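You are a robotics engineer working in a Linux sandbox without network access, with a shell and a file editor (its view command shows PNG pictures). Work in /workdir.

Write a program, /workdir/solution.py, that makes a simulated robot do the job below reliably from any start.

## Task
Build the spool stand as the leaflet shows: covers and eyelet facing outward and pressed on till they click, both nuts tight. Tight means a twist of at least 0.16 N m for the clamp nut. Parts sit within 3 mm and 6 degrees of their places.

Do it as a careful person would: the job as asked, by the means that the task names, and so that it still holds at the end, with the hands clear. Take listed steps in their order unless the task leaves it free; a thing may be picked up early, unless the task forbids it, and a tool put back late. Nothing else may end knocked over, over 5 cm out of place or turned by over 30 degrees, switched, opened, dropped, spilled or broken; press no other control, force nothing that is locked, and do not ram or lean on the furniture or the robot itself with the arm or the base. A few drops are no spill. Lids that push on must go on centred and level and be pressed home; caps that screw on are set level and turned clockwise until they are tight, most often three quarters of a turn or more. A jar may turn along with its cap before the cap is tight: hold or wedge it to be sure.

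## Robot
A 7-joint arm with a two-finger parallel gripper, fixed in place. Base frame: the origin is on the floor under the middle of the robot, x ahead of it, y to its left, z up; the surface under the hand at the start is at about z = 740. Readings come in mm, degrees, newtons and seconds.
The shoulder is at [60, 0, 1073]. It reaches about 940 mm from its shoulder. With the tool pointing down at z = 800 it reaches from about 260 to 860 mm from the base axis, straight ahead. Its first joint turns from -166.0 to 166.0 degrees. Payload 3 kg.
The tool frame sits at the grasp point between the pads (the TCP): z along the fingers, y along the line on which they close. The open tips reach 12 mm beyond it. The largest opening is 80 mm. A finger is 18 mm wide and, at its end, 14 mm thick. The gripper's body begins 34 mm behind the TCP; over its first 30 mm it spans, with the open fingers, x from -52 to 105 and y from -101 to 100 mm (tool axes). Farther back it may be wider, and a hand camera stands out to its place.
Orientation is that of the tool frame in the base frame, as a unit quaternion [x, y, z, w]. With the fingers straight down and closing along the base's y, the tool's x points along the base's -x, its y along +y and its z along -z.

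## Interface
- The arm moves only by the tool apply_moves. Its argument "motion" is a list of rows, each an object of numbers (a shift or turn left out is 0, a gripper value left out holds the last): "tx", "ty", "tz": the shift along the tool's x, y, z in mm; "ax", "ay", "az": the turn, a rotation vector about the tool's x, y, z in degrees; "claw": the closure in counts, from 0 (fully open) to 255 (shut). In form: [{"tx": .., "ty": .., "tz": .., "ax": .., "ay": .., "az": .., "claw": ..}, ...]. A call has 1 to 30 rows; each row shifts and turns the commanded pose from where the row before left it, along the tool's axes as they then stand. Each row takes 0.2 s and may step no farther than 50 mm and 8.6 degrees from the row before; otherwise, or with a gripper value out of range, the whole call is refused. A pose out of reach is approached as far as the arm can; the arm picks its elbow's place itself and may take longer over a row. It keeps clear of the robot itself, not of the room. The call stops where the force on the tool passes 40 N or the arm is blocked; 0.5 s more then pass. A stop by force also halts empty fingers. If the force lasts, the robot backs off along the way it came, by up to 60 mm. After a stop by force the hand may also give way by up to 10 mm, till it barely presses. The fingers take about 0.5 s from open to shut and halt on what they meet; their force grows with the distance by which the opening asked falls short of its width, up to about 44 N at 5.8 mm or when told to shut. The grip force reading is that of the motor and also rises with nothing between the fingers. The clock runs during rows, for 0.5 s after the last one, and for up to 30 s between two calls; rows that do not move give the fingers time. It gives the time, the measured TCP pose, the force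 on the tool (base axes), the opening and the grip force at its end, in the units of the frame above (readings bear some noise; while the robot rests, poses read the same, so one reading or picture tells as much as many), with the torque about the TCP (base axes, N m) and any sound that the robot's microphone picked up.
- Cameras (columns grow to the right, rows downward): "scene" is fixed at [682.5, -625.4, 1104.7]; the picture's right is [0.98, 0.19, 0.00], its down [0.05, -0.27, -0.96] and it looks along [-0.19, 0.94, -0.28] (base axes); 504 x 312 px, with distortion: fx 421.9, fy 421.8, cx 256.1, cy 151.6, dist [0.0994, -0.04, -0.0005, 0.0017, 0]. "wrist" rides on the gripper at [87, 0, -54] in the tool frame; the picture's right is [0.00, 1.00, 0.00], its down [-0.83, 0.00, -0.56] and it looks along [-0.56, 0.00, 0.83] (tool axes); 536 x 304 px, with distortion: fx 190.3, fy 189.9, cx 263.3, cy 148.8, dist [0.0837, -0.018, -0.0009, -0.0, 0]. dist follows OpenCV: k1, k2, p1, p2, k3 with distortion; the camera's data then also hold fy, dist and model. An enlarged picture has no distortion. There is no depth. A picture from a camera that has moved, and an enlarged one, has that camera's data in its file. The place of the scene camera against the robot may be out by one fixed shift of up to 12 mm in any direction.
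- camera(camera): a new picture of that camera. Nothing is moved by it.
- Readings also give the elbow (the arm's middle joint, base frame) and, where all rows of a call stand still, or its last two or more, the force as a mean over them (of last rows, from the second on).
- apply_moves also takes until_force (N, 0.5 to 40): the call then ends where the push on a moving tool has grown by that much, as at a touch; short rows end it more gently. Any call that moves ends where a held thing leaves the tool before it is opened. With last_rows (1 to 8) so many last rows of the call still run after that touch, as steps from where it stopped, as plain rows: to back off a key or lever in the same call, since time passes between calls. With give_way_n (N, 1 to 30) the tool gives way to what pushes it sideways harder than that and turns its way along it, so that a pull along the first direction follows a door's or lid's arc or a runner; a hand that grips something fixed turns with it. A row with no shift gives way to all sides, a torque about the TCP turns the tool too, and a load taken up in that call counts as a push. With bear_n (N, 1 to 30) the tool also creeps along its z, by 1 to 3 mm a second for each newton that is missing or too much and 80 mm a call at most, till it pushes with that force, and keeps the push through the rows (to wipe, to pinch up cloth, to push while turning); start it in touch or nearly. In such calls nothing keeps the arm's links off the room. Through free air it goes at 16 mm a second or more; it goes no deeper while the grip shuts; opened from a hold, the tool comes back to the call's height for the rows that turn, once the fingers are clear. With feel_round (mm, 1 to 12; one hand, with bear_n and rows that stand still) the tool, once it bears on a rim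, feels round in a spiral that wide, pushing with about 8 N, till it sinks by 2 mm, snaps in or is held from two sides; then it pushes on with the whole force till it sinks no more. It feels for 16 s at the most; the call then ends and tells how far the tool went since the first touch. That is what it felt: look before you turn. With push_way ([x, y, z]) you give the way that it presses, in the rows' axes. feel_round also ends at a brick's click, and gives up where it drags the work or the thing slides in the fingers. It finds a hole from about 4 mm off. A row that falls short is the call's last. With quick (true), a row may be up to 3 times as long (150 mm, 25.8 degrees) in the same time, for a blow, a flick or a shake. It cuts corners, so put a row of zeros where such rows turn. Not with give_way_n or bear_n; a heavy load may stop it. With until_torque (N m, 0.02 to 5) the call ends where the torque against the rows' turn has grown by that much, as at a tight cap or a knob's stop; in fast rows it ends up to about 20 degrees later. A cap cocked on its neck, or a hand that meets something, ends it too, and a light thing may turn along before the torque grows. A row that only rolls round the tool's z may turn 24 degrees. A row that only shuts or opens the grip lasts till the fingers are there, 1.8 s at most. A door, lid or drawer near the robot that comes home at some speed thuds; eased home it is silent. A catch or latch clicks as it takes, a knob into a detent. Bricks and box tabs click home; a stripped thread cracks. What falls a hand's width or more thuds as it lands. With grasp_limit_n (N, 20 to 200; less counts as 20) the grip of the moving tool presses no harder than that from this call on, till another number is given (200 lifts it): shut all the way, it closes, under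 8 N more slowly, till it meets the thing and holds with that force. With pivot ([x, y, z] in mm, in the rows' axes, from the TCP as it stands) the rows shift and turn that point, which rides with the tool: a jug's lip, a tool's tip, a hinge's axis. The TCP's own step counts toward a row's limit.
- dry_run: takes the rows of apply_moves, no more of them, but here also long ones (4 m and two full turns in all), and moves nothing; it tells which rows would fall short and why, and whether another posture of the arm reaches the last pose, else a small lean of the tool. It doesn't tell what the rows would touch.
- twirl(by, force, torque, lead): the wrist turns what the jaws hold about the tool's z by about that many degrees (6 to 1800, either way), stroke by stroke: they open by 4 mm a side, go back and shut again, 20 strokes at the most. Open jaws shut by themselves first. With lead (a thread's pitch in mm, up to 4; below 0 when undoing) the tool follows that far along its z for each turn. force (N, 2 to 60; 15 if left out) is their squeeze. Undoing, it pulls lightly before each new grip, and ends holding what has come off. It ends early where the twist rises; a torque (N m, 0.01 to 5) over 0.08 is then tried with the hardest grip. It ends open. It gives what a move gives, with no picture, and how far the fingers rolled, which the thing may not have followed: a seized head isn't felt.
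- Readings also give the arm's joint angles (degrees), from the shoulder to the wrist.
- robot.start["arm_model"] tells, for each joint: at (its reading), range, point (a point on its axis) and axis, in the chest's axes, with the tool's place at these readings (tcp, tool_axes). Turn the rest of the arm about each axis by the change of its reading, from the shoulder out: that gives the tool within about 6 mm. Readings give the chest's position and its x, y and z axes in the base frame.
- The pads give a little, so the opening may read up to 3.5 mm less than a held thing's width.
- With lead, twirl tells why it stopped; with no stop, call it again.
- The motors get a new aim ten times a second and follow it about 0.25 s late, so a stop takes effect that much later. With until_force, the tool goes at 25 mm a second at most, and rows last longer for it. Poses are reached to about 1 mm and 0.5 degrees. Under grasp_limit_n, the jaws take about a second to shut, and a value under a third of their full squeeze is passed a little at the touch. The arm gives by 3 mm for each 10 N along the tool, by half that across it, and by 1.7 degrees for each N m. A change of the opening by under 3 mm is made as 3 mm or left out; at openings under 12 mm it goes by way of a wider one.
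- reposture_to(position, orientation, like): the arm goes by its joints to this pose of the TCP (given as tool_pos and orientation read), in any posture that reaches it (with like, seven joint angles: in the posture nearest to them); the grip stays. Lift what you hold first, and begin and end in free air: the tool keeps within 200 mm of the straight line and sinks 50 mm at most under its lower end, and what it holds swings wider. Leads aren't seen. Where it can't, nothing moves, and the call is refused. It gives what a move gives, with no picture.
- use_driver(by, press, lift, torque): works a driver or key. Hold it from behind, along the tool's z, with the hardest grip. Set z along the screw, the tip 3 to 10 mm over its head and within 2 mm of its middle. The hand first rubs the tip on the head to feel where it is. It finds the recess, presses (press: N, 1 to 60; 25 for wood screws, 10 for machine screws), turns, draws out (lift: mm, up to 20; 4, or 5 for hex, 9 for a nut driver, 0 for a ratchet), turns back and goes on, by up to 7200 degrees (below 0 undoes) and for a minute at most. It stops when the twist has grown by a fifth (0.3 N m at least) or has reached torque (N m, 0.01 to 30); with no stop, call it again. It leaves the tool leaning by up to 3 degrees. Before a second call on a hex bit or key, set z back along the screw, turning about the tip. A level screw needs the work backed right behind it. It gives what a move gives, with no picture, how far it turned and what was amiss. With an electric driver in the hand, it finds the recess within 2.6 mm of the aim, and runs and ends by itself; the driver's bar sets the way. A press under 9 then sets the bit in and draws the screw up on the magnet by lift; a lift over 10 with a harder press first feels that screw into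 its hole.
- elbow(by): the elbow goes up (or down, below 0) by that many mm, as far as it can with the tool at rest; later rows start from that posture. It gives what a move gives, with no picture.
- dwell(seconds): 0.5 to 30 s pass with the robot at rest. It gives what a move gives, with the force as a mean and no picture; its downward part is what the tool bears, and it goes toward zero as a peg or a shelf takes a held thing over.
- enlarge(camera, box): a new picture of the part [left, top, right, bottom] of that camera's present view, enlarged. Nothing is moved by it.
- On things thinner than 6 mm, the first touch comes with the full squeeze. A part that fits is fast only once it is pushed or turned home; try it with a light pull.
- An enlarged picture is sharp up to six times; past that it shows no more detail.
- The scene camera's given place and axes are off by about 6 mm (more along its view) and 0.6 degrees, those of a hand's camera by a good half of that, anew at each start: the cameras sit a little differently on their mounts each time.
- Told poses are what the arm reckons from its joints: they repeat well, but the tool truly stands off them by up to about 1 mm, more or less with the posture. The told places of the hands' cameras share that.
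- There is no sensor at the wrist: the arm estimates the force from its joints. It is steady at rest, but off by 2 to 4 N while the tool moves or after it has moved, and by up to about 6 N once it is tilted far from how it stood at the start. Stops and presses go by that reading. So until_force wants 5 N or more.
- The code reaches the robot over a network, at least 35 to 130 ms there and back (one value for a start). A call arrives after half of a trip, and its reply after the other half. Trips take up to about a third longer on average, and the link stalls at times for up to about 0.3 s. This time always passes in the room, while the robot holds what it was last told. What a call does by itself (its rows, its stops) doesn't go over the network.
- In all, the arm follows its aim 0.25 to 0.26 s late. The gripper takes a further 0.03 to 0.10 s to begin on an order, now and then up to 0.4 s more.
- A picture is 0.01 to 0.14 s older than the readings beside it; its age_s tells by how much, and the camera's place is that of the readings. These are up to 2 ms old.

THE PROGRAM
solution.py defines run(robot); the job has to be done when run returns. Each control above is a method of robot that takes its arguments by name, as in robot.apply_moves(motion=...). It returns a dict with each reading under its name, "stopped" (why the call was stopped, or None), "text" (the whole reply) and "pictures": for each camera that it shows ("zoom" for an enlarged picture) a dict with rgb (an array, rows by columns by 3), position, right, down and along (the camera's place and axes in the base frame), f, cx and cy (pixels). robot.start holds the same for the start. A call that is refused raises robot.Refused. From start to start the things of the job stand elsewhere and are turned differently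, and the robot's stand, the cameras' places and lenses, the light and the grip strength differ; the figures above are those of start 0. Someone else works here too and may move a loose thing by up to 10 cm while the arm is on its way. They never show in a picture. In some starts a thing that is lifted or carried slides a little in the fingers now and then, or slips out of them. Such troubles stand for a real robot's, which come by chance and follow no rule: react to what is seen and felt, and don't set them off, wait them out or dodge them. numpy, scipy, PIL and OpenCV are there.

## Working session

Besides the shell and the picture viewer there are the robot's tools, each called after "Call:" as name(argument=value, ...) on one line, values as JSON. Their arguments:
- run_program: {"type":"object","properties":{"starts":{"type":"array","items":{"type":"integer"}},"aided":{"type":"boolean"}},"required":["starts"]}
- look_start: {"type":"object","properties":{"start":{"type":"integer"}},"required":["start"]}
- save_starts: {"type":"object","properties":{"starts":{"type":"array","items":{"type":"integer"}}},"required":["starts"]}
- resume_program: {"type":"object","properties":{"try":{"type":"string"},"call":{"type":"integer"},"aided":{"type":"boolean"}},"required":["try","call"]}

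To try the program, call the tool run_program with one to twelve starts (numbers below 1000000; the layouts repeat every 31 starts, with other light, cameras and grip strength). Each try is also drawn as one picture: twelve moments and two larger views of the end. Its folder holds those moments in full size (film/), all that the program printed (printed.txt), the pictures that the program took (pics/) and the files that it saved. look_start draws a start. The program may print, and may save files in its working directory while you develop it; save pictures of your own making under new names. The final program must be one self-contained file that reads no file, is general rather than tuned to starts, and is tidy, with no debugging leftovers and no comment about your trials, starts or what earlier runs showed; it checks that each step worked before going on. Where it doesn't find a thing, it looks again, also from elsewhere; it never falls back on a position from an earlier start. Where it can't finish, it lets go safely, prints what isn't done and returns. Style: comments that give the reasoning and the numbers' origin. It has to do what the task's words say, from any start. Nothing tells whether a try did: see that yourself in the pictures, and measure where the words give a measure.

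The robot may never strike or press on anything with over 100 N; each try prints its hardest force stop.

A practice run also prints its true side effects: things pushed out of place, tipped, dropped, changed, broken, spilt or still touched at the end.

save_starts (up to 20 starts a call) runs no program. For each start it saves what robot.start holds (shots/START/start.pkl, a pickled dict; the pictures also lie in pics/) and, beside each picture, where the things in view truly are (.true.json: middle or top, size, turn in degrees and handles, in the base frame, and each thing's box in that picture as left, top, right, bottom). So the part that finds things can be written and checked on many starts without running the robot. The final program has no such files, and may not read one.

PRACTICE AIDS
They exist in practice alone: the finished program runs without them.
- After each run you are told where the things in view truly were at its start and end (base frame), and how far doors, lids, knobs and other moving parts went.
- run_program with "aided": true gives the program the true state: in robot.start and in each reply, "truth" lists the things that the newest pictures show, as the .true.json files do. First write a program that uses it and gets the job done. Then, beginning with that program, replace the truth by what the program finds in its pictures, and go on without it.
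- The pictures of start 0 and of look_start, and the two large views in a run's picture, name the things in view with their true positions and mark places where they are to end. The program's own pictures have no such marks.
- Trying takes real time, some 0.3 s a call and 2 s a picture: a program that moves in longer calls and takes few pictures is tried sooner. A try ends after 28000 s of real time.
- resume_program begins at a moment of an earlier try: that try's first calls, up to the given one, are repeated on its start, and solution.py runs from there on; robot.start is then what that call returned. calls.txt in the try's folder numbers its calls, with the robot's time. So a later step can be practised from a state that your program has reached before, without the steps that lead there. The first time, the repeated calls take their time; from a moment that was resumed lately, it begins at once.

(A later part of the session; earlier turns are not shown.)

```bash
cd /workdir/dev; cat e_find.py f_kinds.py g_plan.py
```

```text
from b_shapes import *  # build:drop
from c_view import *  # build:drop
from z_dev import LOG  # build:drop


# ---------------------------------------------------------------- finding things

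LEVEL = (8, 8, 1e-3, 1e-3, 1e-3, 4)    # the freedom of a thing that stands flat on the table

# Hue, saturation and brightness after the table has been made a neutral grey of 1.
COLOURS = {
    "wood": ((28, 0.28, 0.45), (42, 0.6, 3)),
    "cloth": ((158, 0.3, 0.08), (205, 1, 3)),
    "rail": ((250, 0.3, 0.15), (290, 1, 3)),
    "guide": ((112, 0.25, 0.15), (153, 1, 3)),
    "bar": ((43, 0.55, 0.4), (62, 1, 3)),
    "eyelet": ((4, 0.55, 0.35), (27, 1, 3)),
    "bearing": ((210, 0.27, 0.2), (243, 1, 3))}


def table_colour(views):
    """The commonest tint among the brighter half of the pixels."""
    pixels = np.vstack([v.rgb[::3, ::3].reshape(-1, 3) for v in views]) + 1.0
    pixels = pixels[pixels.sum(1) > np.median(pixels.sum(1))]
    tint = np.log(pixels[:, ::2] / pixels[:, 1:2])
    counts, edges, _ = np.histogram2d(*tint.T, bins=80, range=[(-0.4, 0.4)] * 2)
    peak = np.unravel_index(ndimage.gaussian_filter(counts, 2).argmax(), counts.shape)
    return np.median(pixels[np.linalg.norm(tint - edges[list(peak)], axis=1) < 0.04], axis=0)


def colour_mask(view, name, grey):
    rgb = (cv2.GaussianBlur(view.rgb, (0, 0), 0.8) / grey).astype(np.float32)
    hsv = cv2.cvtColor(rgb, cv2.COLOR_RGB2HSV)
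    if name in COLOURS:
        mask = cv2.inRange(hsv, *COLOURS[name]) > 0
    else:
        # White and black depend on the lamp, so they are judged against 50 mm round about.
        size = int(np.clip(50 * view.scale(view.on_plane(view.size / 2, TABLE)), 9, 250))
        around = np.ones((size, size), np.uint8)
        if name == "cover":
            mask = (rgb > 1.13 * cv2.morphologyEx(rgb, cv2.MORPH_OPEN, around)).all(2)
            mask &= (hsv[..., 1] < 0.17) & (hsv[..., 2] > 0.85)
        else:
            mask = rgb[..., 0] < 0.68 * cv2.morphologyEx(rgb[..., 0], cv2.MORPH_CLOSE, around)
            mask &= hsv[..., 1] < 0.33
    return (mask & (view.open > 0)).astype(np.uint8)


def blobs(views, name, grey, height, short, long):
    """Middles of the patches of a colour whose sides lie in these ranges, the best seen first."""
    found = []
    for view in views:
        outlines = cv2.findContours(colour_mask(view, name, grey), cv2.RETR_EXTERNAL,
                                    cv2.CHAIN_APPROX_NONE)[0]
        clear = cv2.erode(view.open, np.ones((7, 7), np.uint8), borderValue=0)
        for pixels in (o[:, 0] for o in outlines if len(o) > 12):
            ground = view.on_plane(pixels, height)[:, :2].astype(np.float32)
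            middle, sides, _ = cv2.minAreaRect(ground)
            if (short[0] < min(sides) < short[1] and long[0] < max(sides) < long[1]
                    and cv2.contourArea(ground) > 0.4 * np.prod(sides)):
                middle = np.r_[middle, height]
                whole = clear[pixels[:, 1], pixels[:, 0]].all()
                steep = unit(view.eye - middle)[2]
                found.append((whole + steep * min(view.scale(middle), 2) / 2, middle, view))
    return [f[1:] for f in sorted(found, key=lambda f: -f[0])]


def seeing(views, point, radius):
    """The views that take in a place, those first that have it nearest their middle."""
    views = [v for v in views if v.inside(v.project(point), -0.5 * radius * v.scale(point))]
    return sorted(views, key=lambda v: np.linalg.norm(v.project(point) - v.size / 2))


def best_fit(shape, starts, views, sigma, reaches, screens=(), frame=np.eye(3)):
    fits = [fit(shape, T, views, sigma, reaches, screens, frame) for T in starts]
    return max(fits, key=lambda f: f[1])


def find_boards(views, grey):
    boards = []
    for middle, _ in blobs(views, "wood", grey, TABLE + BOARD_THICK, (170, 330), (200, 370)):
        if all(np.linalg.norm(middle - T[:3, 3]) > 150 for T in boards):
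            near = seeing(views, middle, 200)
            rests = [pose(turn(Z, a), (*middle[:2], TABLE)) for a in range(0, 180, 4)]
            starts = scan(BOARD, rests, grid(64, 8), near[:2], 8)[:2]
            T, quality = best_fit(BOARD, starts, near, LEVEL, (12, 8, 5, 3))
            LOG('board', T[:3, 3].round(), round(quality, 2))  # build:dev
            if quality > 0.3:
                boards.append(T)
    return boards


def find_base(views, near, screens=()):
    rests = [pose(turn(Z, a), (*near[:2], TABLE)) for a in range(0, 360, 5)]
    views = seeing(views, near, 100)
    starts = scan(BASE, rests, grid(126, 7), views[:1], 7)[:3]
    T, quality = best_fit(BASE, starts, views, LEVEL, (8, 6, 4, 3, 2), screens)
    return base_way_round(T, views), quality


def base_way_round(T, views):
    """Only the guide's socket tells the base's two ends apart."""
    return max((T, T @ pose(turn(Z, 180))), key=lambda P: match(SOCKET, P, views, [(BASE, P, -0.1)]))


def find_leaflet(views, near, facing):
    rests = [pose(turn(Z, facing + a), (*near[:2], TABLE)) for a in range(-24, 25, 2)]
    starts = scan(LEAFLET, rests, grid((160, 88), 8, turn(Z, facing)), views, 8)[:3]
    return best_fit(LEAFLET, starts, views, LEVEL, (10, 7, 5, 3))


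def calibrate(views, things, mount):
    """The hand camera's true pose on its mount, from level things seen from several sides.

    things: [shape, pose] pairs; their places and headings are corrected along with it.
    """
    count = 6 + 3 * len(things)
    # The task's figures for the mount's error, 3.5 mm and 0.35 degrees, hold it loosely.
    prior = np.r_[np.repeat([3.5, np.radians(0.35)], 3), np.tile([20, 20, 0.2], len(things))] ** -2
    for reach in (9, 7, 5, 4, 3, 2, 1.5, 1, 0.7, 0.7):
        normal, pull = np.diag(prior), np.zeros(count)
        pull[:6] = -prior[:6] * np.r_[mount[:3, 3], np.radians(rotation_vector(mount[:3, :3]))]
        for view in views:
            view.pose = view.told @ mount
            for i, (shape, T) in enumerate(things):
                points, slope, miss, weight, _ = measure(view, shape, T, reach)
                rows = np.zeros((len(miss), count))
                rows[:, :3] = -slope @ view.pose[:3, :3]
                rows[:, 3:6] = -np.cross(points - view.eye, slope) @ view.pose[:3, :3]
                rows[:, 6 + 3 * i:8 + 3 * i] = slope[:, :2]
                rows[:, 8 + 3 * i] = np.cross(points - T[:3, 3], slope)[:, 2]
                normal += rows.T @ (rows * weight[:, None])
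                pull += rows.T @ (weight * miss)
        step = np.linalg.solve(normal, pull)
        mount = mount @ pose(turn(np.degrees(step[3:6]), 1), step[:3])
        for thing, (x, y, a) in zip(things, step[6:].reshape(-1, 3)):
            thing[1] = shifted(thing[1] @ pose(turn(Z, np.degrees(a))), (x, y, 0))
    for view in views:
        view.pose = view.told @ mount
    return mount


def silhouette(view, shape, T):
    drawn = np.zeros_like(view.open)
    for corners in shape.corners:
        outline = cv2.convexHull(view.project(apply(T, corners)).round().astype(np.int32))
        cv2.fillConvexPoly(drawn, outline, 1)
    return drawn & view.open


def colour_share(kind, T, view, grey):
    """How well the part's outline and the patch of its colour cover each other, up to 1."""
    drawn, mask = silhouette(view, kind.shape, T), colour_mask(view, kind.name, grey)
    around = cv2.dilate(drawn, np.ones((3, 3), np.uint8),
                        iterations=int(np.clip(4 * view.scale(T[:3, 3]), 1, 50)))
    share = (mask & drawn).sum() / max(1, ((mask & around) | drawn).sum())
    # Only the seals of a bearing are blue.
    return min(1, share / (0.15 if kind.name == "bearing" else 0.65))


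def levelled(kind, T, within):
    """T, set truly level if it is that near to one of the part's ways of resting."""
    T = kind.twins(T)[0]
    for up in kind.ups:
        top = T[:3, :3] @ up
        if 1e-6 < angle_between(top, Z) < within:
            R = turn(unit(np.cross(top, Z)), angle_between(top, Z))
            return turned(T, R, apply(T, kind.shape.middle))
    return T


def fit_resting(kind, T, views, screens=(), span=5):
    """Follows a part that lies within span of T. It is taken as level unless a tilt fits better."""
    shape, centre = kind.shape, apply(T, kind.shape.middle)
    yaws = [0] if kind.round and abs(T[2, 2]) > 0.7 else np.arange(-2, 3) * min(4, 80 / shape.radius)
    T = scan(shape, [turned(T, turn(Z, a), centre) for a in yaws], grid(span, span / 8),
             views[:1], span / 8)[0]
    flat, centre, reaches = levelled(kind, T, 25), apply(T, shape.middle), (2, 1.5, 1, 0.7, 0.5)
    best = fit(shape, flat, views, (2, 2, 1.5, 0.02, 0.02, 2), reaches, screens)
    if best[1] < 0.85:
        starts = [T] + [turned(flat, turn(axis, a), centre)
                        for axis in (level(T[:3, 0]), np.cross(Z, level(T[:3, 0]))) for a in (-6, 6)]
        tilted = best_fit(shape, starts, views, (2, 2, 2, 2, 2, 2), (3,) + reaches, screens)
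        if tilted[1] > best[1] + (0.15 if kind.round else 0.07):
            best = tilted
    return kind.twins(best[0])[0], best[1]


def recognise(kind, seed, view, others, grey, ground, screens=(), likely=Z):
    """The pose that best explains a patch of the part's colour, and how well it does.

    view: an enlarged picture of it. others: pictures from elsewhere, which fix its height.
    """
    shape = kind.shape
    step = np.clip(shape.radius / 14, 1.2, 3)
    best = None, 0
    for up in kind.ups:
        yaws = [0] if kind.round and abs(up[2]) > 0.9 else range(0, 360, 6 if step > 2.5 else 10)
        rests = [kind.resting(up, a, np.r_[seed[:2], ground + 2]) for a in yaws]
        # The patch's middle was taken at a guessed height, so it is off along the line of sight.
        ray = view.eye - seed
        rests = [shifted(T, np.r_[ray[:2] / ray[2] * (apply(T, shape.middle) - seed)[2], 0])
                 for T in rests]
        starts = scan(shape, rests, grid(4 + 0.3 * shape.radius, step), [view], step)
        rivals = [T for T in starts if angle_between(T[:3, 0], starts[0][:3, 0]) > 40]
        for T in starts[:1] + rivals[:1]:
            T = fit(shape, T, [view] + others, (3, 3, 3, 0.02, 0.02, 4), (4, 3, 2, 1.5), screens)[0]
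            if colour_share(kind, T, view, grey) > 0.6:
                T = fit_resting(kind, T, [view] + others, screens, 3)[0]
            merit = match(shape, T, [view], screens) * colour_share(kind, T, view, grey)
            merit += 0.05 * (up @ likely > 0.9)
            # White domes on white hardly show, so a cover is on its face only if its holes do.
            if shape is COVER and up[2] < 0:
                merit *= min(1, 0.4 + match(COVER_HOLES, T, [view], screens))
            if merit > best[1]:
                best = T, merit
    return best


def in_fingers(shape, expected, tool, view):
    """The pose of a held part. Between flat pads it can only slide and turn along them."""
    frame = tool[:3, :3]
    T, quality = fit(shape, expected, [view], (0.5, 0.25, 0.5, 0.3, 1, 0.3), (1.2, 0.8, 0.5, 0.5),
                     frame=frame)
    turns = np.arange(-12, 13, 3) if quality > 0.5 else np.arange(-90, 91, 4)
    rests = [turned(expected, turn(frame[:, 1], a), apply(tool, 5 * Z)) for a in turns]
    # A slide along the line of sight hardly shows, so it is taken to have been downward.
    shifts = grid(9, 0.75, frame[:, [0, 2, 1]])
    toll = 0.012 * np.linalg.norm(shifts * (1, 1, 0.3), axis=1)
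    slid, better = max((fit(shape, start, [view], (1, 0.3, 1, 0.5, 2, 0.3), (1.5, 1, 0.7, 0.5), frame=frame)
                        for start in scan(shape, rests, shifts, [view], 0.75, toll)[:3]),
                       key=lambda f: f[1])
    apart = view.project(apply(T, shape.points)) - view.project(apply(slid, shape.points))
    apart = np.linalg.norm(apart, axis=1).mean() / view.scale(tool[:3, 3])
    LOG('  inspect', round(quality, 2), round(better, 2), round(apart, 1), [(((apply(P, shape.middle) - apply(expected, shape.middle)) @ frame).round(1), (rotation_vector(P[:3, :3] @ expected[:3, :3].T) @ frame).round(1)) for P in (T, slid)])  # build:dev
    return (slid, better) if better > quality + 0.1 and apart > (0.5 if quality < 0.7 else 1) else (T, quality)
from b_shapes import *  # build:drop


# ---------------------------------------------------------------- parts and ways to hold them

class Grasp:
    """The tool's pose in the part's frame, the width held, and the gap for each finger."""

    def __init__(self, tool, width, gap, weakness=0.0, final=False):
        self.tool, self.width, self.gap = tool, width, gap
        self.weakness, self.final = weakness, final
        self.opening = min(80, round(width + 2 * gap, 1))
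        self.intended, self.known = tool, True

    def fits(self, opening):
        """The pads give by up to 3.5 mm."""
        return -4 < opening - self.width < 2

    def slid(self, tool):
        """This grasp as it has turned out. Beyond 2.5 mm or 7 degrees the pads would be in the way."""
        off = inverse(self.intended) @ tool
        near = np.linalg.norm(off[:3, 3]) < 2.5 and np.linalg.norm(rotation_vector(off[:3, :3])) < 7
        grasp = Grasp(tool, self.width, self.gap, self.weakness, self.final and near)
        grasp.intended = self.intended
        return grasp


class Kind:
    """What the parts of one kind have in common.

    ups: the directions of the part that can be on top when it rests; the first is the usual one.
    grips: (axis, a point midway between the two faces, width, gap, mm2 of contact that do).
    finals: (axis, TCP, width, gap) of the grasps from above with which it is built in.
    """

    def __init__(self, name, shape, count, ups, grips, finals, built_up=Y, round=False,
                 reversible=False):
        self.name, self.shape, self.count, self.ups = name, shape, count, [unit(u) for u in ups]
        self.grips, self.finals, self.built_up = grips, finals, built_up
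        self.round, self.reversible = round, reversible

    def resting(self, up, yaw, place):
        """The pose of a part that has its own direction up on top, and its foot at place."""
        R = turn(Z, yaw) @ axes(x=X, z=up).T
        return pose(R, place - np.r_[(R @ self.shape.middle)[:2], (self.shape.hull @ up).min()])

    def twins(self, T):
        """The poses that can't be told from T. A round part on its side has its y on top."""
        poses = [T]
        if self.round and abs(T[2, 2]) > 0.7:
            poses = [T @ pose(turn(Z, a)) for a in range(0, 360, 15)]
        elif self.round:
            poses = [pose(axes(x=np.cross(Z, T[:3, 2]), z=T[:3, 2]), T[:3, 3])]
        if self.reversible:
            poses += [P @ turned(np.eye(4), turn(Y, 180), self.shape.middle) for P in poses]
        return poses

    def patch_sides(self):
        """Ranges for the short and the long side of the patch that the part makes in a picture."""
        thin, wide, long = np.sort(np.ptp(self.shape.hull, axis=0))
        return (0.5 * (wide if self.round else thin) + 3, 1.3 * wide + 8), (0.6 * long, 1.2 * long + 12)

    def grasps(self):
        found = [Grasp(pose(axes(y=axis, z=-self.built_up), point), width, gap, final=True)
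                 for axis, point, width, gap in self.finals]
        found += [grasp for grip in self.grips for grasp in self._leaning(*grip)]
        return found + [Grasp(g.tool @ pose(turn(Z, 180)), g.width, g.gap, g.weakness, g.final)
                        for g in found]

    def _leaning(self, axis, middle, width, gap, enough):
        """For each lean about the closing line, the TCPs at which the pads get a good hold.

        Worked out on a raster of half millimetres across that line.
        """
        plane = np.array([np.cross(axis, Z), Z])
        ticks = np.arange(-90, 91) / 2
        cells = np.dstack(np.meshgrid(ticks, ticks)).reshape(-1, 2)
        points = middle + cells @ plane

        def solid(at):
            return (self.shape.distance(points + at * axis) < 0).astype(np.float32)

        def overlap(raster, outline, R):
            kernel = np.zeros((141, 141), np.float32)
            corners = np.array(outline) @ R[:, ::2].T @ plane.T
            cv2.fillConvexPoly(kernel, cv2.convexHull((corners * 2 + 70.5).astype(np.int32)), 1)
            return cv2.filter2D(raster.reshape(181, 181), -1, kernel,
                                borderType=cv2.BORDER_CONSTANT).ravel() / 4

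        faces = [solid(s * (width / 2 - 0.35)) for s in (-1, 1)]
        blocked = np.max([solid(s * (width / 2 + d)) for s in (-1, 1)
                          for d in np.linspace(0.6, gap + FINGER, 6)], axis=0)
        pad = np.array([(s * x, z) for x, z in PAD_OUTLINE for s in (-1, 1)])
        path = np.vstack([pad + 1.1 * unit(pad), [(-11, -32), (11, -32)]])
        for angle in range(0, 360, 3):
            R = axes(y=axis, z=turn(axis, angle) @ -Z)
            ups = [up for up in self.ups if abs(up @ axis) < 0.2 and -R[:, 2] @ up > 0.44]
            # Only a grasp that serves for two ways of resting needs a finely chosen lean.
            if not ups or len(ups) == 1 and angle % 15:
                continue
            hold = np.minimum(*(overlap(face, pad, R) for face in faces)) / enough
            free = overlap(blocked, path, R) < 0.1
            free &= points @ R[:, 2] - (self.shape.hull @ R[:, 2]).min() < 31
            tips = np.array([points @ up + (pad @ R[:, ::2].T @ up).min()
                             - (self.shape.hull @ up).min() for up in ups])
            astray = np.linalg.norm(cells + 6 * plane @ R[:, 2], axis=1)
            merit = np.minimum(hold, 1) + 0.015 * tips.sum(0) - 0.001 * astray ** 2
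            chosen = {np.where(ok, merit, -99).argmax() for floor in (-2.5, 1.3, 3)
                      if (ok := free & (hold > 0.45) & (tips.min(0) > floor)).any()}
            for i in sorted(chosen):
                yield Grasp(pose(R, points[i]), width, gap,
                            3 * max(0, 1 - hold[i]) + 0.8 * (gap < 2) + 10 / enough)


# The notch takes one finger with 1.2 mm to spare on each side. Nothing else on a cover can be
# gripped lengthwise, as a quarter turn about its length needs.
NOTCH = (8.6 + 57) / 2, 57 - 8.6, 1.3
KINDS = [
    Kind("rail", RAIL, 2, [Z, Y, (0, 0.13, -1)],
         [(X, (0, 6, 8), 60, 4, 70)]
         + [(X, (s * NOTCH[0], 29, 2.4), *NOTCH[1:], 30) for s in (-1, 1)]
         + [(Y, (x, 12.05, 9), 23.7, 4, 70) for x in (-20, 0, 20)]
         + [(Y, (x, 30.05, 2.4), 35.3, 4, 50) for x in (-48, 48)],
         [(Z, (0, 27.5, 6.65), 13.3, 3.5)]),
    Kind("bearing", BEARING, 4, [Z, Y], [(X, (0, 0, 3.5), 21.8, 3, 34)],
         [(X, (0, 6.5, 7), 21.8, 2.5)], round=True, reversible=True),
    Kind("cover", COVER, 2, [Z, Y, -Z],
         [(X, (s * NOTCH[0], 17, 2.5), *NOTCH[1:], 32) for s in (-1, 1)]
         + [(Y, (x, 17.65, 2.5), 35.3, 4, 60) for x in (-42, 42)],
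         [(X, (s * NOTCH[0], 27, 2.5), *NOTCH[1:]) for s in (-1, 1)]),
    Kind("bar", BAR, 1, [Z], [(Y, (0, 0, 4), 15.8, 4, 90)], [(Y, (0, 0, 13.4), 15.8, 4)],
         built_up=Z, reversible=True),
    Kind("nut", NUT, 2, [Z, Y, -Z], [(X, (0, 0, 8), 23.5, 4, 45)], [(X, (0, 0, 16.4), 23.5, 4)],
         built_up=Z, round=True),
    Kind("guide", GUIDE, 1, [Z, Y, -Z],
         [(X, (0, 24, 5), 21.8, 4, 80), (X, (0, 45, 5), 23.8, 4, 42), (Y, (0, 28.6, 5), 56.6, 4, 42)],
         [(X, (0, 48, 5), 23.8, 4), (Z, (0, 46, 5), 9.8, 4)]),
    Kind("eyelet", EYELET, 1, [Z, Y, -Z], [(X, (0, 0, 11.5), 15.9, 3.5, 32)],
         [(X, (0, 6.3, 16.8), 15.9, 3)], round=True)]
from d_arm import *  # build:drop
from f_kinds import *  # build:drop


# ---------------------------------------------------------------- room to move, and regrasps

class Heights:
    """The height of everything on the table, in cells of 2 mm."""

    CORNER = np.array([-200, -800])

    def __init__(self, z=None):
        self.z = np.full((750, 1000), TABLE, np.float32) if z is None else z.copy()

    def cells(self, points):
        index = ((points[..., :2] - self.CORNER) / 2 + 0.5).astype(int)
        return np.clip(index[..., 0], 0, 749), np.clip(index[..., 1], 0, 999)

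    def at(self, points):
        return self.z[self.cells(points)]

    def add(self, shape, T):
        for corners in shape.corners:
            corners = apply(T, corners)
            (i0, i1), (j0, j1) = self.cells(np.array([corners.min(0), corners.max(0)]))
            xy = np.moveaxis(np.mgrid[i0:i1 + 1, j0:j1 + 1], 0, 2) * 2 + self.CORNER
            rim, faces = ConvexHull(corners[:, :2]).equations, ConvexHull(corners).equations
            faces = faces[faces[:, 2] > 0.2]
            top = (-(xy @ faces[:, :2].T + faces[:, 3]) / faces[:, 2]).min(2)
            top = np.where((xy @ rim[:, :2].T + rim[:, 2]).max(2) < 0.8, top, 0)
            patch = self.z[i0:i1 + 1, j0:j1 + 1]
            patch[:] = np.maximum(patch, np.minimum(top, corners[:, 2].max()))

    def widened(self, cells):
        disc = cv2.getStructuringElement(cv2.MORPH_ELLIPSE, (2 * cells + 1,) * 2)
        return Heights(cv2.dilate(self.z, disc))

    def gaps(self, poses, points):
        """For each pose, the least height of its points over what lies under them."""
        least = [np.zeros(0)]
        for i in range(0, len(poses), 200):
            some = poses[i:i + 200]
            placed = points @ some[:, :3, :3].transpose(0, 2, 1) + some[:, None, :3, 3]
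            least.append((placed[..., 2] - self.at(placed)).min(1))
        return np.concatenate(least)


def stand_off(tool):
    """Where the tool waits over a grasp: far enough back to look and to turn."""
    return shifted(tool, -18 * tool[..., :3, 2] + 27 * Z)


class Planner:
    """Finds the cheapest chain of picks and set-downs that ends with a part built in.

    The hand is too bulky to turn a part through a right angle at one lean, so such a part is
    picked up leaning one way, stood up leaning the other way, and taken anew from above.
    """

    def __init__(self, reach, heights, rests, boards):
        self.reach, self.heights, self.boards = reach, heights, boards
        self.near, self.wide = heights.widened(1), Heights(np.maximum(heights.z, rests.z)).widened(3)
        self.spots = {}

    def hand_cost(self, tools, margin=3.0):
        """Grows as the hand's body comes near things and the arm near its limits."""
        strain = np.maximum(self.reach.strain(tools), self.reach.strain(
            np.array([stand_off(T) for T in tools]).reshape(-1, 4, 4)))
        gap = np.where(strain < 1.3 - 0.1 * margin, 99.0, -99)
        if len(tools):
            lowest = np.argsort(HAND_POINTS @ tools[0, 2, :3])
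            for some in np.split(HAND_POINTS[lowest], [30]):
                ok = gap > margin
                gap[ok] = np.minimum(gap[ok], self.wide.gaps(tools[ok], some))
        return np.where(gap > margin, 3 * strain ** 2 + 3 * np.exp(1 - np.maximum(gap, 0) / 3), np.inf)

    def cost(self, poses, grasp, margin=3.0):
        """The same for a grasp on a part at each of the poses, the fingers included."""
        tools = poses @ grasp.tool
        cost = np.where(tools[:, 2, 2] < -0.42, grasp.weakness + 0.5 * (1 + tools[:, 2, 2]), np.inf)
        ok = np.isfinite(cost)
        cost[ok] += self.hand_cost(tools[ok], margin)
        ok = np.isfinite(cost)
        tips = fingers(round(grasp.opening)).points
        gap = self.near.gaps(tools[ok], tips)
        cost[ok] += np.where(gap > 0.4 * margin - 0.5, np.exp(0.7 - np.maximum(gap, -1)), np.inf)
        return cost

    def placements(self, kind, k):
        """Poses on free parts of the boards for the k-th way of resting, and their costs.

        Most lie near an edge, where the camera or the box behind it can hang below the board.
        """
        if (kind, k) not in self.spots:
            up, rng = kind.ups[k], np.random.default_rng(k)
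            places = rng.uniform(-1, 1, (1500, 2)) * (130, 150)
            for i, half in enumerate((130, 150)):
                places[i::3, i] = np.sign(places[i::3, i]) * (half - rng.uniform(8, 40, 500))
            rests = np.array([kind.resting(up, a, BOARD_THICK * Z) for a in range(0, 360, 15)])
            poses = rests[rng.integers(0, 24, 6000)]
            poses[:, :2, 3] += np.tile(places, (4, 1))
            poses = np.vstack([board @ poses for board in self.boards])
            rest = kind.resting(up, 0, np.zeros(3))
            hull = apply(rest, kind.shape.hull)
            x, y = abs(hull[:, :2]).max(0) + 5
            around = box(np.linspace(-x, x, int(x / 4) + 2), np.linspace(-y, y, int(y / 4) + 2), (0,))
            feet = np.vstack([hull[hull[:, 2] < 1] + d for d in circle((0, 0, 0), 8, 6)])
            poses = poses[self.wide.gaps(poses, apply(inverse(rest), around)) > -1]
            under = np.array([self.heights.at(apply(T @ inverse(rest), feet)).min() for T in poses])
            poses = poses[under > TABLE + BOARD_THICK - 1] if len(poses) else poses
            far = np.linalg.norm(poses[:, :2, 3] - self.reach.shoulder[:2], axis=1)
            keep = np.argsort(abs(far - 560) + rng.uniform(0, 250, len(far)))[:1300]
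            self.spots[kind, k] = poses[keep], 1 + (abs(far[keep] - 560) / 250) ** 2
        return self.spots[kind, k]

    def plan(self, kind, T, goals, shunned=(), held=None):
        """The pose to take the part in, the grasp, and where to set it down (None: build it in).

        goals: the poses that count as built in. shunned: grasps that have failed.
        held: the grasp, if the part is in the hand already.
        """
        grasps, twins = kind.grasps + [held] * bool(held), np.array(kind.twins(T))
        if held:
            picks = np.array([[0 if g is held else np.inf] for g in grasps])
        else:
            picks = np.array([self.cost(twins, g) + 2 * shunned.count(g) for g in grasps])
        first = picks.min(1)
        togo = np.array([self.hand_cost(goals @ g.tool).min() + 1.0 * (g.tool[2, 0] < -0.5) if g.final else np.inf for g in grasps])
        onward, best, tables = [None] * len(grasps), (np.inf,), {}
        for depth in range(4):
            i = (first + togo).argmin()
            if first[i] + togo[i] + 2 * depth < best[0]:
                best = (first[i] + togo[i] + 2 * depth, twins[picks[i].argmin()], grasps[i], onward[i])
            if best[0] < 5 + 6 * depth or depth == 3:
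                break
            before = togo.copy()
            for k, up in enumerate(kind.ups):
                suits = [j for j, g in enumerate(grasps) if -g.tool[:3, 2] @ up > 0.42]
                leads_on = [j for j in suits if np.isfinite(before[j])]
                if not leads_on or k == 2 and T[2, :3] @ up < 0.5:
                    continue
                poses, value = self.placements(kind, k)
                for j in suits:
                    if (k, j) not in tables:
                        tables[k, j] = self.cost(poses, grasps[j])
                value = value + np.min([tables[k, j] + before[j] for j in leads_on], axis=0)
                for j in suits:
                    total = tables[k, j] + value
                    if len(total) and total.min() < togo[j]:
                        togo[j], onward[j] = total.min(), poses[total.argmin()]
        if len(best) == 1 and held:
            return np.inf, T, held, self.any_spot(kind, held)
        if len(best) == 1:
            raise Setback(f"no way to take the {kind.name}")
        return best

    def any_spot(self, kind, held):
        """The easiest way to set a held part down, whatever is to come of it."""
        for margin in (3, 1, -1):
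            spots = [self.placements(kind, k) for k, up in enumerate(kind.ups)
                     if -held.tool[:3, 2] @ up > 0.42]
            costs = [self.cost(poses, held, margin) + value for poses, value in spots]
            if spots and np.isfinite(np.concatenate(costs)).any():
                return np.vstack([poses for poses, _ in spots])[np.concatenate(costs).argmin()]
        raise Setback(f"no place to set the {kind.name} down")
```

```bash
cd /workdir/dev; cat h_cell.py i_hand.py
```

```text
from e_find import *  # build:drop
from g_plan import *  # build:drop


# ---------------------------------------------------------------- the table, as far as it is known

class Part:
    """A part and its last known pose. seat: its pose on the base, once it is built in."""

    def __init__(self, kind, T, views=()):
        self.kind, self.shape, self.pose, self.views = kind, kind.shape, T, list(views)
        self.seat, self.shunned = None, []

    @property
    def middle(self):
        return apply(self.pose, self.shape.middle)


class Cell:
    """Knows where things are, looks at them with the hand's camera, and gets about among them."""

    def __init__(self, robot):
        self.robot, self.arm = robot, Arm(robot)
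        picture = robot.start["pictures"]["wrist"]
        self.lens = picture["f"], np.array([picture["cx"], picture["cy"]]), picture["dist"]
        self.frame = np.array(picture["rgb"].shape[1::-1], float)
        self.camera = inverse(self.arm.pose) @ View(picture).told
        self.mount, self.grey = np.eye(4), None
        self.boards, self.base, self.leaflet, self.parts = [], None, None, []
        self.fixed, self.rests = Heights(), Heights()
        self.held = self.grasp = None
        self.last_seen = {}

    # ---- pictures

    def picture(self, middle, half_width):
        half = self.frame / self.frame[0] * np.clip(half_width, self.frame[0] / 12, self.frame[0] / 2)
        middle = np.clip(middle, half, self.frame - half)
        corners = np.clip(np.r_[middle - half, middle + half], 0, np.tile(self.frame, 2))
        reply = self.robot.enlarge(camera="wrist", box=corners.tolist())
        view = View(reply["pictures"]["zoom"], self.mount)
        view.add_screen(fingers(round(self.arm.opening)), self.arm.pose, 1.2 if self.parts else 4)
        return view

    def close_up(self, points, border=6):
        """An enlarged picture that takes in the points and some mm round them."""
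        f, centre, (k1, k2, *_) = self.lens
        local = apply(inverse(self.arm.pose @ self.camera @ self.mount), points)
        depth = np.maximum(local[:, 2:], 20)
        rays = np.clip(local[:, :2] / depth, -1.4, 1.4)
        square = (rays ** 2).sum(1, keepdims=True)
        pixels = np.clip(centre + f * rays * (1 + k1 * square + k2 * square ** 2), 0, self.frame)
        half = np.ptp(pixels, axis=0) / 2 + border * f / depth.mean()
        return self.picture((pixels.min(0) + pixels.max(0)) / 2,
                            (half * self.frame[0] / self.frame).max())

    def overview(self, tiles=True):
        """The whole picture, and the part of it above the fingers at twice the size."""
        views = [self.picture(self.frame / 2, self.frame[0] / 2)]
        spots = box((0.34, 0.66), (0.25, 0.53), (0,))[:, :2] if tiles else []
        return views + [self.picture(self.frame * spot, self.frame[0] / 4) for spot in spots]

    def look_down_on(self, point, height):
        """Puts the camera over the point, the fingers out of the way on its far side."""
        azimuth = heading(point - self.arm.reach.shoulder)
        for back, side in itertools.product(range(0, 300, 40), (0, 40, -40)):
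            R = upright(azimuth + side) @ turn(Y, 14)
            T = pose(R, np.r_[point[:2], TABLE + height] - (back - 20) * turn(Z, azimuth) @ X)
            if self.arm.reach.strain(T)[0] < 0.7 and self.room([T], self.heights().widened(8)) > 15:
                return self.travel(T, None if self.held else 80)
        raise Setback("no place to look from")

    # ---- room

    def heights(self, without=None):
        heights = Heights(self.fixed.z)
        if self.base is not None:
            heights.add(BASE, self.base)
        for part in self.parts:
            if part not in (without, self.held):
                heights.add(part.shape, part.pose)
        return heights

    def screens(self, subject=None):
        """The things that may hide a part or the base."""
        things = [(p.shape, p.pose, 0.7) for p in self.parts if p is not subject]
        if subject is None:
            return [t for t in things if np.linalg.norm(t[1][:3, 3] - self.base[:3, 3]) < 250]
        things = [t for t in things if np.linalg.norm(t[1][:3, 3] - subject.middle) < 160]
        return things + [(BASE, self.base, 0.3)]

    def room(self, tools, heights):
        points = [HAND_POINTS, fingers(round(self.arm.opening)).points]
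        if self.held:
            points.append(apply(inverse(self.grasp.tool), self.held.shape.points))
        return heights.gaps(np.array(tools), np.vstack(points)).min()

    def travel(self, goal, opening=None):
        """Goes to goal by the lowest way that is free, so that a part that slips can't fall far."""
        arm, heights = self.arm, self.heights().widened(5)
        if opening is not None and abs(opening - arm.opening) > 1:
            arm.jaws(opening)
        ways = itertools.product((0, 15, 30, 50, 80, 120, 170, 240), (0, 60, 130, 220))
        for rise, bow in sorted(ways, key=lambda w: w[0] + 0.3 * w[1]):
            low = min(arm.place[2], goal[2, 3]) + rise
            start, end = (shifted(T, max(0, low - T[2, 3]) * Z) for T in (arm.pose, goal))
            path = [start] + arm.sweep(start, end, bow)
            spare = arm.reach.posture(np.array(path))[0]
            if (self.room(path, heights) > 10 and spare.max() < 410
                    and spare.min() > min(5, spare[0] - 1)):
                break
        else:
            raise Setback("no free way")
        self.move(path + [goal], still=1)
        if np.linalg.norm(arm.place - goal[:3, 3]) > 6:
            raise Setback("the arm fell short")

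    def move(self, poses, **options):
        done = self.arm.follow(poses, **options)
        self.carry()
        if not done:
            raise Setback(self.arm.reply["stopped"])

    def carry(self):
        if self.held:
            self.held.pose = self.arm.pose @ inverse(self.grasp.tool)

    # ---- the first look round

    def survey(self):
        views = self.find_furniture()
        self.find_mount(views)
        self.fixed = Heights()
        for board in self.boards:
            self.fixed.add(BOARD, board)
        self.mark_leaflet(views)
        self.mark_clutter(views, "cloth")
        places = [T[:3, 3] + out * level(T[:3, 3]) for out in (0, 110, -110) for T in self.boards]
        for i, place in enumerate(places + [self.base[:3, 3]]):
            self.look_down_on(place, 230)
            fresh = self.overview()
            for kind in KINDS:
                self.find_parts(kind, fresh, views)
            views = fresh[:1] + views
            if i < len(self.boards):
                self.mark_clutter(fresh, "wood", self.boards[i])
            if i + 1 >= len(self.boards) and len(self.parts) == sum(k.count for k in KINDS):
                return

    def find_furniture(self):
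        """Swings round at the start's height till the boards and the base between them are seen."""
        scene = View(self.robot.start["pictures"]["scene"])
        wood = np.argwhere(colour_mask(scene, "wood", table_colour([scene])))[:, ::-1]
        wood = scene.on_plane(wood, TABLE)
        wood = wood[np.linalg.norm(wood[:, :2], axis=1) < 1000]
        ahead = heading(wood.mean(0) if len(wood) else self.arm.place)
        views = []
        for aside in (-25, 5, 35, 65, -55):
            azimuth = ahead + aside
            self.travel(pose(upright(azimuth) @ turn(Y, 14), turn(Z, azimuth) @ (570, 0, TABLE + 295)))
            views += self.overview(tiles=False)
            if len(views) >= 3:
                self.grey = table_colour(views)
                self.boards = find_boards(views, self.grey)
                if len(self.boards) == 2:
                    base, quality = find_base(views, np.mean(self.boards, axis=0)[:3, 3])
                    LOG('base', ahead, base[:3, 3].round(), round(quality, 2))  # build:dev
                    if quality > 0.3:
                        self.base = base
                        self.mark_leaflet(views)
                        return views
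        raise Setback("the boards and the base weren't found")

    def mark_leaflet(self, views):
        middle = np.mean(self.boards, axis=0)[:3, 3]
        out = level(np.cross(Z, self.boards[0][:3, 3] - self.boards[1][:3, 3]))
        out *= np.sign(out @ middle)
        self.leaflet, quality = find_leaflet(views, middle + 190 * out, heading(out) - 90)
        LOG('leaflet', self.leaflet[:3, 3].round(), round(quality, 2))  # build:dev
        # Its sheet has a thickness, and its foot a lip.
        for forward in (0, 4):
            self.fixed.add(LEAFLET, self.leaflet @ pose(p=-forward * Y))

    def find_mount(self, views):
        """Turns the wrist over the base: what seems to swing round shows how the camera sits."""
        toward = level(self.base[:3, 3] - self.arm.reach.shoulder)
        close = []
        for spin in (-100, -20, 60, 140, 175):
            T = pose(upright(heading(toward) + spin), self.base[:3, 3] + 125 * Z)
            T = shifted(T, -55 * toward)
            if self.arm.reach.strain(T)[0] < 1 and self.room([T], self.heights().widened(10)) > 10:
                self.travel(T, 80)
                close.append(self.close_up(apply(self.base, BASE.hull), 10))
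        things = [[BASE, self.base]] + [[BOARD, board] for board in self.boards]
        self.mount = calibrate(close + views, things, self.mount)
        self.base, *self.boards = (T for _, T in things)
        self.base = base_way_round(self.base, close)
        LOG('mount', self.mount[:3, 3].round(2), rotation_vector(self.mount[:3, :3]).round(2), 'base', self.base[:3, 3].round(1), round(heading(self.base[:, 0]), 1), [round(match(BASE, self.base, [v]), 2) for v in close])  # build:dev

    def mark_clutter(self, views, colour, board=None):
        """Raises the map under cloth, or where a board shows no wood: there it has rests."""
        points = box(np.arange(-200, 1300, 2), np.arange(-800, 1200, 2), (TABLE + BOARD_THICK,))
        if board is not None:
            points = apply(board, grid((122, 142), 1.4)) + BOARD_THICK * Z
        seen, coloured = np.zeros((2, len(points)))
        for view in views:
            pixels = view.project(points).round().astype(int)
            inside = view.inside(pixels)
            at = pixels[inside, 1], pixels[inside, 0]
            seen[inside] += view.open[at]
            coloured[inside] += colour_mask(view, colour, self.grey)[at]
        marks = Heights(np.zeros_like(self.fixed.z))
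        marks.z[marks.cells(points[(seen > 0) & ((coloured > 0.5 * seen) == (board is None))])] = 1
        marks.z = cv2.morphologyEx(marks.z, cv2.MORPH_OPEN, np.ones((3, 3) if board is not None else (7, 7)))
        if board is None:
            self.fixed.z = np.maximum(self.fixed.z, marks.widened(5).z * (TABLE + 100))
        else:
            self.rests.z = np.maximum(self.rests.z, marks.z * (TABLE + BOARD_THICK + FIXTURE))

    def ground(self, point):
        """The height of the table, board or base plate under a point."""
        for shape, T, top in [(BASE, self.base, PLATE)] + [(BOARD, b, BOARD_THICK) for b in self.boards]:
            if shape.distance(apply(inverse(T), [(*point[:2], TABLE + 4)]))[0] < 0:
                return TABLE + top
        return TABLE

    def find_parts(self, kind, fresh, earlier=(), likely=Z):
        """Adds the parts of a kind that the fresh pictures show and that aren't known yet."""
        tried, found = [], []
        missing = kind.count - sum(p.kind is kind for p in self.parts)
        seeds = blobs(fresh, kind.name, self.grey, TABLE + 16, *kind.patch_sides()) if missing else []
        for seed, view in seeds:
            known = [(p.shape, p.pose, 4) for p in self.parts] + [(LEAFLET, self.leaflet, 8)]
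            if kind.name == "nut":
                known.append((BASE, self.base, 6))
            if (any(np.linalg.norm(seed - other) < 6 + 0.4 * kind.shape.radius for other in tried)
                    or any(shape.hides(apply(inverse(T), view.eye), apply(inverse(T), [seed]), grow)[0]
                           for shape, T, grow in known)
                    or min(np.linalg.norm(seed - T[:3, 3]) for T in self.boards) > 330):
                continue
            tried.append(seed)
            near = self.close_up(circle(seed, kind.shape.radius, 12), 10)
            others = [v for v in seeing(earlier, seed, 0) if np.linalg.norm(v.eye - near.eye) > 80]
            T, merit = recognise(kind, seed, near, others[:3], self.grey, self.ground(seed),
                                 likely=likely)
            LOG(' seed', kind.name, seed[:2].round(), round(merit, 2), None if T is None else (apply(T, kind.shape.middle).round(1), T[2, :3].round(2)))  # build:dev
            # Black and white are no sure signs: a black ring on a board looks much like a nut.
            if merit > (0.45 if kind.name in COLOURS else 0.68):
                found.append((merit, Part(kind, T, [near])))
        for _, part in sorted(found, key=lambda f: -f[0]):
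            if missing and all(np.linalg.norm(part.middle - p.middle) > 10 for p in self.parts):
                self.parts.append(part)
                missing -= 1

    # ---- looking again

    def locate(self, part, span=5):
        """Corrects a loose part's pose from where the hand is; False if it isn't within span."""
        view = self.close_up(apply(part.pose, part.shape.hull), span + 3)
        screens = self.screens(part)
        T, quality = fit_resting(part.kind, part.pose, [view], screens, span)
        if part.views and span <= 5:
            both = fit_resting(part.kind, T, [view] + part.views, screens, 1.5)[0]
            # The newest picture has the last word, since the arm's errors change with its posture.
            both, agreed = fit(part.shape, both, [view], (1, 1, 0.1, 0.05, 0.05, 1), (0.7, 0.5), screens)
            if agreed > quality - 0.06:
                T, quality = both, agreed
        KEEP('locate', view, kind=part.kind.name, T=part.pose, found=T, tool=self.arm.pose, opening=self.arm.opening, grey=self.grey)  # build:dev
        SHOW('locate', view, [(part.shape, T)], screens)  # build:dev
        if part.kind.name in COLOURS:
            quality *= colour_share(part.kind, T, view, self.grey)
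        LOG('  locate', part.kind.name, span, round(quality, 2), (apply(T, part.shape.middle) - part.middle).round(1), apply(T, part.shape.middle).round(1), T[2, :3].round(2))  # build:dev
        if quality < (0.4 if span <= 5 else 0.55):
            return False
        part.pose, part.views = part.kind.twins(T)[0], [view] + part.views[-1:] * (span <= 5)
        return True

    def forget(self, part):
        """Strikes off a part that isn't where it was taken to be; the search for it starts there."""
        self.parts.remove(part)
        self.last_seen[part.kind] = part.middle
        if part is self.held:
            self.held = self.grasp = None

    def place_base(self, T):
        self.base = T
        for part in self.parts:
            if part.seat is not None:
                part.pose = T @ part.seat

    def locate_base(self, around):
        """Corrects the base's pose from where the hand is, and returns the picture."""
        view = self.close_up(circle(around, 70, 8), 0)
        flat = pose(turn(Z, heading(self.base[:, 0])), (*self.base[:2, 3], TABLE))
        start = scan(BASE, [flat], grid(6, 0.75), [view], 0.75)[0]
        T, quality = best_fit(BASE, [flat, start], [view], (2, 2, 0.3, 0.1, 0.1, 1.5),
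                              (2, 1.5, 1, 0.7, 0.5), self.screens())
        LOG('  base', round(quality, 2), (T[:3, 3] - self.base[:3, 3]).round(2), rotation_vector(T[:3, :3] @ self.base[:3, :3].T).round(2), round(T[2, 3], 2))  # build:dev
        if quality < 0.4:
            SHOW('nobase', view, [(BASE, T)], self.screens())  # build:dev
            self.find_base_again()
            raise Setback("the base wasn't where it had been")
        self.place_base(T)
        return view

    def find_base_again(self):
        self.move([shifted(self.arm.pose, 40 * Z)])
        self.look_down_on(self.base[:3, 3], 230)
        views = self.overview(tiles=False)
        T, quality = find_base(views, self.base[:3, 3])
        LOG('  base again', round(quality, 2), T[:3, 3].round(), heading(T[:, 0]))  # build:dev
        if quality > 0.25:
            self.place_base(T if T[:3, 0] @ self.base[:3, 0] > 0 else T @ pose(turn(Z, 180)))

    def search(self, kind):
        """Looks over the table, first where it was last seen, till a loose part of a kind shows."""
        point = self.last_seen.get(kind, self.base[:3, 3])
        places = [point] + sorted((T[:3, 3] for T in self.boards + [self.base]),
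                                  key=lambda p: np.linalg.norm(p - point))
        places += [point + far * turn(Z, a) @ level(point)
                   for far, count in ((90, 3), (240, 6)) for a in range(0, 360, 360 // count)]
        earlier = []
        for place in places:
            try:
                self.look_down_on(place, 190)
            except Setback:
                continue
            fresh = self.overview()
            for part in list(self.parts):
                if part.seat is None and part is not self.held and self.is_gone(part, fresh):
                    LOG('  gone', part.kind.name)  # build:dev
                    self.forget(part)
            for each in KINDS:
                self.find_parts(each, fresh, earlier)
            earlier += fresh[:1]
            if sum(p.kind is kind for p in self.parts) == kind.count:
                return

    def is_gone(self, part, views):
        """Whether one of the pictures gives a clear sight of the part's place, and it is empty."""
        for view in seeing(views, part.middle, 0):
            edges = view.visible_edges(part.shape, part.pose, self.screens(part))[0]
            if (view.inside(view.project(apply(part.pose, part.shape.hull))).all()
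                    and len(edges) > 0.3 * len(part.shape.points)
                    and view.scale(part.middle) * part.shape.radius > 12):
                return colour_share(part.kind, part.pose, view, self.grey) < 0.3
        return False
from h_cell import *  # build:drop


# ---------------------------------------------------------------- picking up and setting down

GIVE = 0.4    # mm by which the arm gives for each newton, measured by pressing on a board


class Hand(Cell):
    """Takes parts, carries them and sets them down, and gets out again when that goes wrong."""

    def __init__(self, robot):
        super().__init__(robot)
        self.way_out = []    # the places that lead out of the tight place the fingers are in
        self.push = 0

    def planner(self, part=None):
        return Planner(self.arm.reach, self.heights(part), self.rests, self.boards)

    # ---- careful moves

    def approach(self, goal, way, legs):
        """Comes to goal along way, halting at these distances before it.

        Joints that keep turning one way lag evenly, so each leg makes up for the one before.
        """
        self.way_out.insert(0, self.arm.place)
        for left in legs:
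            self.move([shifted(goal, -left * way)], step=4, until_force=9)

    def creep(self, goal, way, limit, step=1.2, slack=np.inf):
        """Goes along way to goal, or till the push reaches limit. Returns how far is left.

        The force is only read at rest, since it is off by up to 4 N while the arm moves.
        A push from the side shifts the aim, so that a part in a bore isn't strained. A part
        that bears on a rim with more than slack to go is rubbed round in widening circles.
        """
        arm, aim = self.arm, goal[:3, 3].copy()
        arm.nudge(0.5 * way, still=3)
        zero, push, radii = arm.force, 0, [0.7, 1.0, 1.3, 1.7, 2.2]
        for _ in range(50):
            left = (aim - arm.place) @ way
            miss = aim - arm.place - left * way
            if left > slack and push > 2.8 and radii:
                LOG('   wiggle', round(left, 1), round(push, 1))  # build:dev
                self.rub(way, radii.pop(0), max(0, push - 3.5) * 0.25)
            elif left < 0.3 or push > limit:
                break
            else:
                arm.nudge(min(step, left + 0.3) * way + 0.3 * miss, still=3)
            self.check_hold()
            push = (zero - arm.force) @ way
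            aside = arm.force - zero + push * way
            if np.linalg.norm(aside) > 1.8:
                aim += 0.07 * aside
            TRACE('   .', round((aim - arm.place) @ way, 1), miss.round(1), round(push, 1), aside.round(1))  # build:dev
        self.carry()
        self.push = push
        return (aim - arm.place) @ way

    def rub(self, way, radius, back=0.0):
        arm = self.arm
        ring = circle((0, 0, 0), radius, 10) @ axes(x=np.cross(way, arm.pose[:3, 1]), z=way).T
        arm.follow([shifted(arm.pose, p - back * way) for p in [0 * way, *ring, ring[0], 0 * way]],
                   still=3)

    def ease(self, way):
        """Takes off all but 1 N of the push. Across the tool the arm gives half as much."""
        if self.push > 1.5:
            give = GIVE * (0.5 + 0.5 * abs(way @ self.arm.pose[:3, 2]))
            self.arm.nudge(-way * (self.push - 1) * give, still=1)
        self.carry()

    def get_out(self):
        """Goes back the way it came, giving up a leg on which something holds it."""
        for place in self.way_out:
            self.arm.nudge(place - self.arm.place, step=5, until_force=12)
        self.way_out = []
        self.carry()

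    # ---- holding

    def check_hold(self):
        if self.held and not self.grasp.fits(self.arm.opening):
            raise Setback(f"the {self.held.kind.name} has slipped")

    def pick(self, part, T, grasp):
        """Takes a part as it lies at T, unless a last look shows that it needs a new plan."""
        arm = self.arm
        self.travel(stand_off(T @ grasp.tool), min(80, grasp.opening + 14))
        before = part.pose
        if not (self.locate(part) or self.locate(part, 22)):
            return self.forget(part)
        change = apply(part.pose, part.shape.middle) - apply(before, part.shape.middle)
        if np.linalg.norm(change) > 5:
            return
        part.pose = min(part.kind.twins(part.pose),
                        key=lambda P: np.linalg.norm(rotation_vector(P[:3, :3] @ T[:3, :3].T)))
        if part.kind.round and abs(T[2, 2]) > 0.7:
            spin = signed_angle(part.pose[:3, 0], T[:3, 0], part.pose[:3, 2])
            part.pose = part.pose @ pose(turn(Z, spin))
        tool = part.pose @ grasp.tool
        part.views = []
        part.shunned.append(grasp)
        self.move([shifted(tool, -19 * tool[:3, 2])], opening=grasp.opening)
        self.approach(tool, tool[:3, 2], (15, 11, 5, 0))
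        slip = inverse(tool) @ arm.pose
        arm.jaws(0)
        LOG('  grip', round(arm.opening - grasp.width, 1), arm.reply['grasp_force'], slip[:3, 3].round(2), rotation_vector(slip[:3, :3]).round(1), arm.force, arm.joints)  # build:dev
        if not grasp.fits(arm.opening):
            arm.jaws(max(grasp.opening, arm.opening + 5))
            raise Setback(f"the fingers missed the {part.kind.name}")
        # The pads set the part square and midway between them; the rest of the error stays.
        slip = pose(turn(Y, rotation_vector(slip[:3, :3])[1]), slip[:3, 3] * (1, 0, 1))
        self.held, self.grasp = part, grasp.slid(grasp.tool @ slip)
        self.way_out = []
        part.shunned.pop()
        self.move([shifted(arm.pose, 10 * Z)], step=4)
        self.move([shifted(arm.pose, 20 * Z)], still=1)
        self.check_hold()

    def inspect(self):
        """Finds how the held part really lies in the fingers."""
        self.check_hold()
        part, tool = self.held, self.arm.pose
        view = self.close_up(apply(part.pose, part.shape.hull), 7)
        view.screens += [s for s in self.screens(part) if s[0] is not BASE and s[1][2, 3] < tool[2, 3]
                         and np.linalg.norm(s[1][:3, 3] - tool[:3, 3]) < 90]
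        KEEP('inspect', view, kind=part.kind.name, T=part.pose, tool=tool, opening=self.arm.opening)  # build:dev
        T, quality = in_fingers(part.shape, part.pose, tool, view)
        SHOW('inspect', view, [(part.shape, T)])  # build:dev
        if quality < 0.3:
            self.grasp.known = False
            raise Setback(f"can't make out the {part.kind.name} in the hand")
        self.grasp = self.grasp.slid(inverse(T) @ tool)
        self.carry()

    def let_go(self):
        """Opens just enough, waits for a round part to stop rocking, and draws the fingers back."""
        arm, opening = self.arm, self.grasp.opening
        self.carry()
        self.held = self.grasp = None
        arm.send([{"claw": arm.counts(opening)}] + [{"tz": 0}] * 5)
        back = arm.place - 20 * arm.pose[:3, 2]
        self.way_out = [back, back + 25 * Z]
        self.get_out()

    def put_down(self, target):
        part = self.held
        self.travel(shifted(target @ self.grasp.tool, 28 * Z))
        self.inspect()
        if np.isinf(self.planner(part).cost(target[None], self.grasp, margin=1)[0]):
            LOG('  spot no longer suits')  # build:dev
            return
        tool = target @ self.grasp.tool
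        self.approach(tool, -Z, (8, 2.5))
        self.creep(shifted(tool, -4 * Z), -Z, 2, 0.9)
        self.ease(-Z)
        LOG('  put', (part.pose[:3, 3] - target[:3, 3]).round(2), rotation_vector(part.pose[:3, :3] @ target[:3, :3].T).round(1), self.arm.joints)  # build:dev
        self.let_go()
        part.pose = shifted(target, (part.pose[:3, 3] - target[:3, 3]) * (1, 1, 0))

    def put_away(self):
        """Lowers the held part onto a board by feel, however it lies in the fingers."""
        part = self.held
        tool = self.planner(part).any_spot(part.kind, self.grasp) @ self.grasp.tool
        self.travel(shifted(tool, 28 * Z))
        self.grasp.width = self.arm.opening + 1
        self.creep(shifted(tool, -1 * Z), -Z, 2)
        self.ease(-Z)
        self.let_go()
        self.forget(part)

    def fetch(self, kind, goals):
        """Ends holding a part of the kind in a way that lets it be built in at one of the goals."""
        if self.held and not (self.held.kind is kind and self.grasp.known):
            self.put_away()
        part = self.held
        for _ in range(12):
            if part not in self.parts:
                if kind in self.last_seen or not self.loose(kind):
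                    self.search(kind)
                    self.last_seen.pop(kind, None)
                if not self.loose(kind):
                    raise Setback(f"no {kind.name} in sight")
                part = min(self.loose(kind), key=lambda p: np.linalg.norm(p.middle - goals[0][:3, 3])
                           + 500 * len(p.shunned))
            cost, T, grasp, onward = self.planner(part).plan(kind, part.pose, goals, part.shunned,
                                                             self.grasp)
            LOG(' plan', kind.name, round(cost, 1), 'w', grasp.width, 'tcp', grasp.tool[:3, 3].round(1), 'z', grasp.tool[:3, 2].round(2), 'cam', (T @ grasp.tool)[2, 0].round(2), 'to', None if onward is None else (onward[:3, 3].round(), onward[2, :3].round()))  # build:dev
            if not self.held:
                self.pick(part, T, grasp)
            if self.held and onward is None:
                return part
            if self.held:
                self.put_down(onward)
        raise Setback(f"no good hold on the {kind.name}")

    def loose(self, kind):
        return [p for p in self.parts if p.kind is kind and p.seat is None]

    def recover(self):
        """After a setback: notes a part that has left the fingers, and gets them clear."""
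        if self.held and self.arm.opening < 2:
            self.carry()
            self.forget(self.held)
        elif self.held and not self.grasp.fits(self.arm.opening):
            self.grasp.known = False
        elif not self.held and self.arm.opening > 2 and self.arm.reply["grasp_force"] > 5:
            self.arm.jaws(self.arm.opening + 7)
        self.get_out()
```

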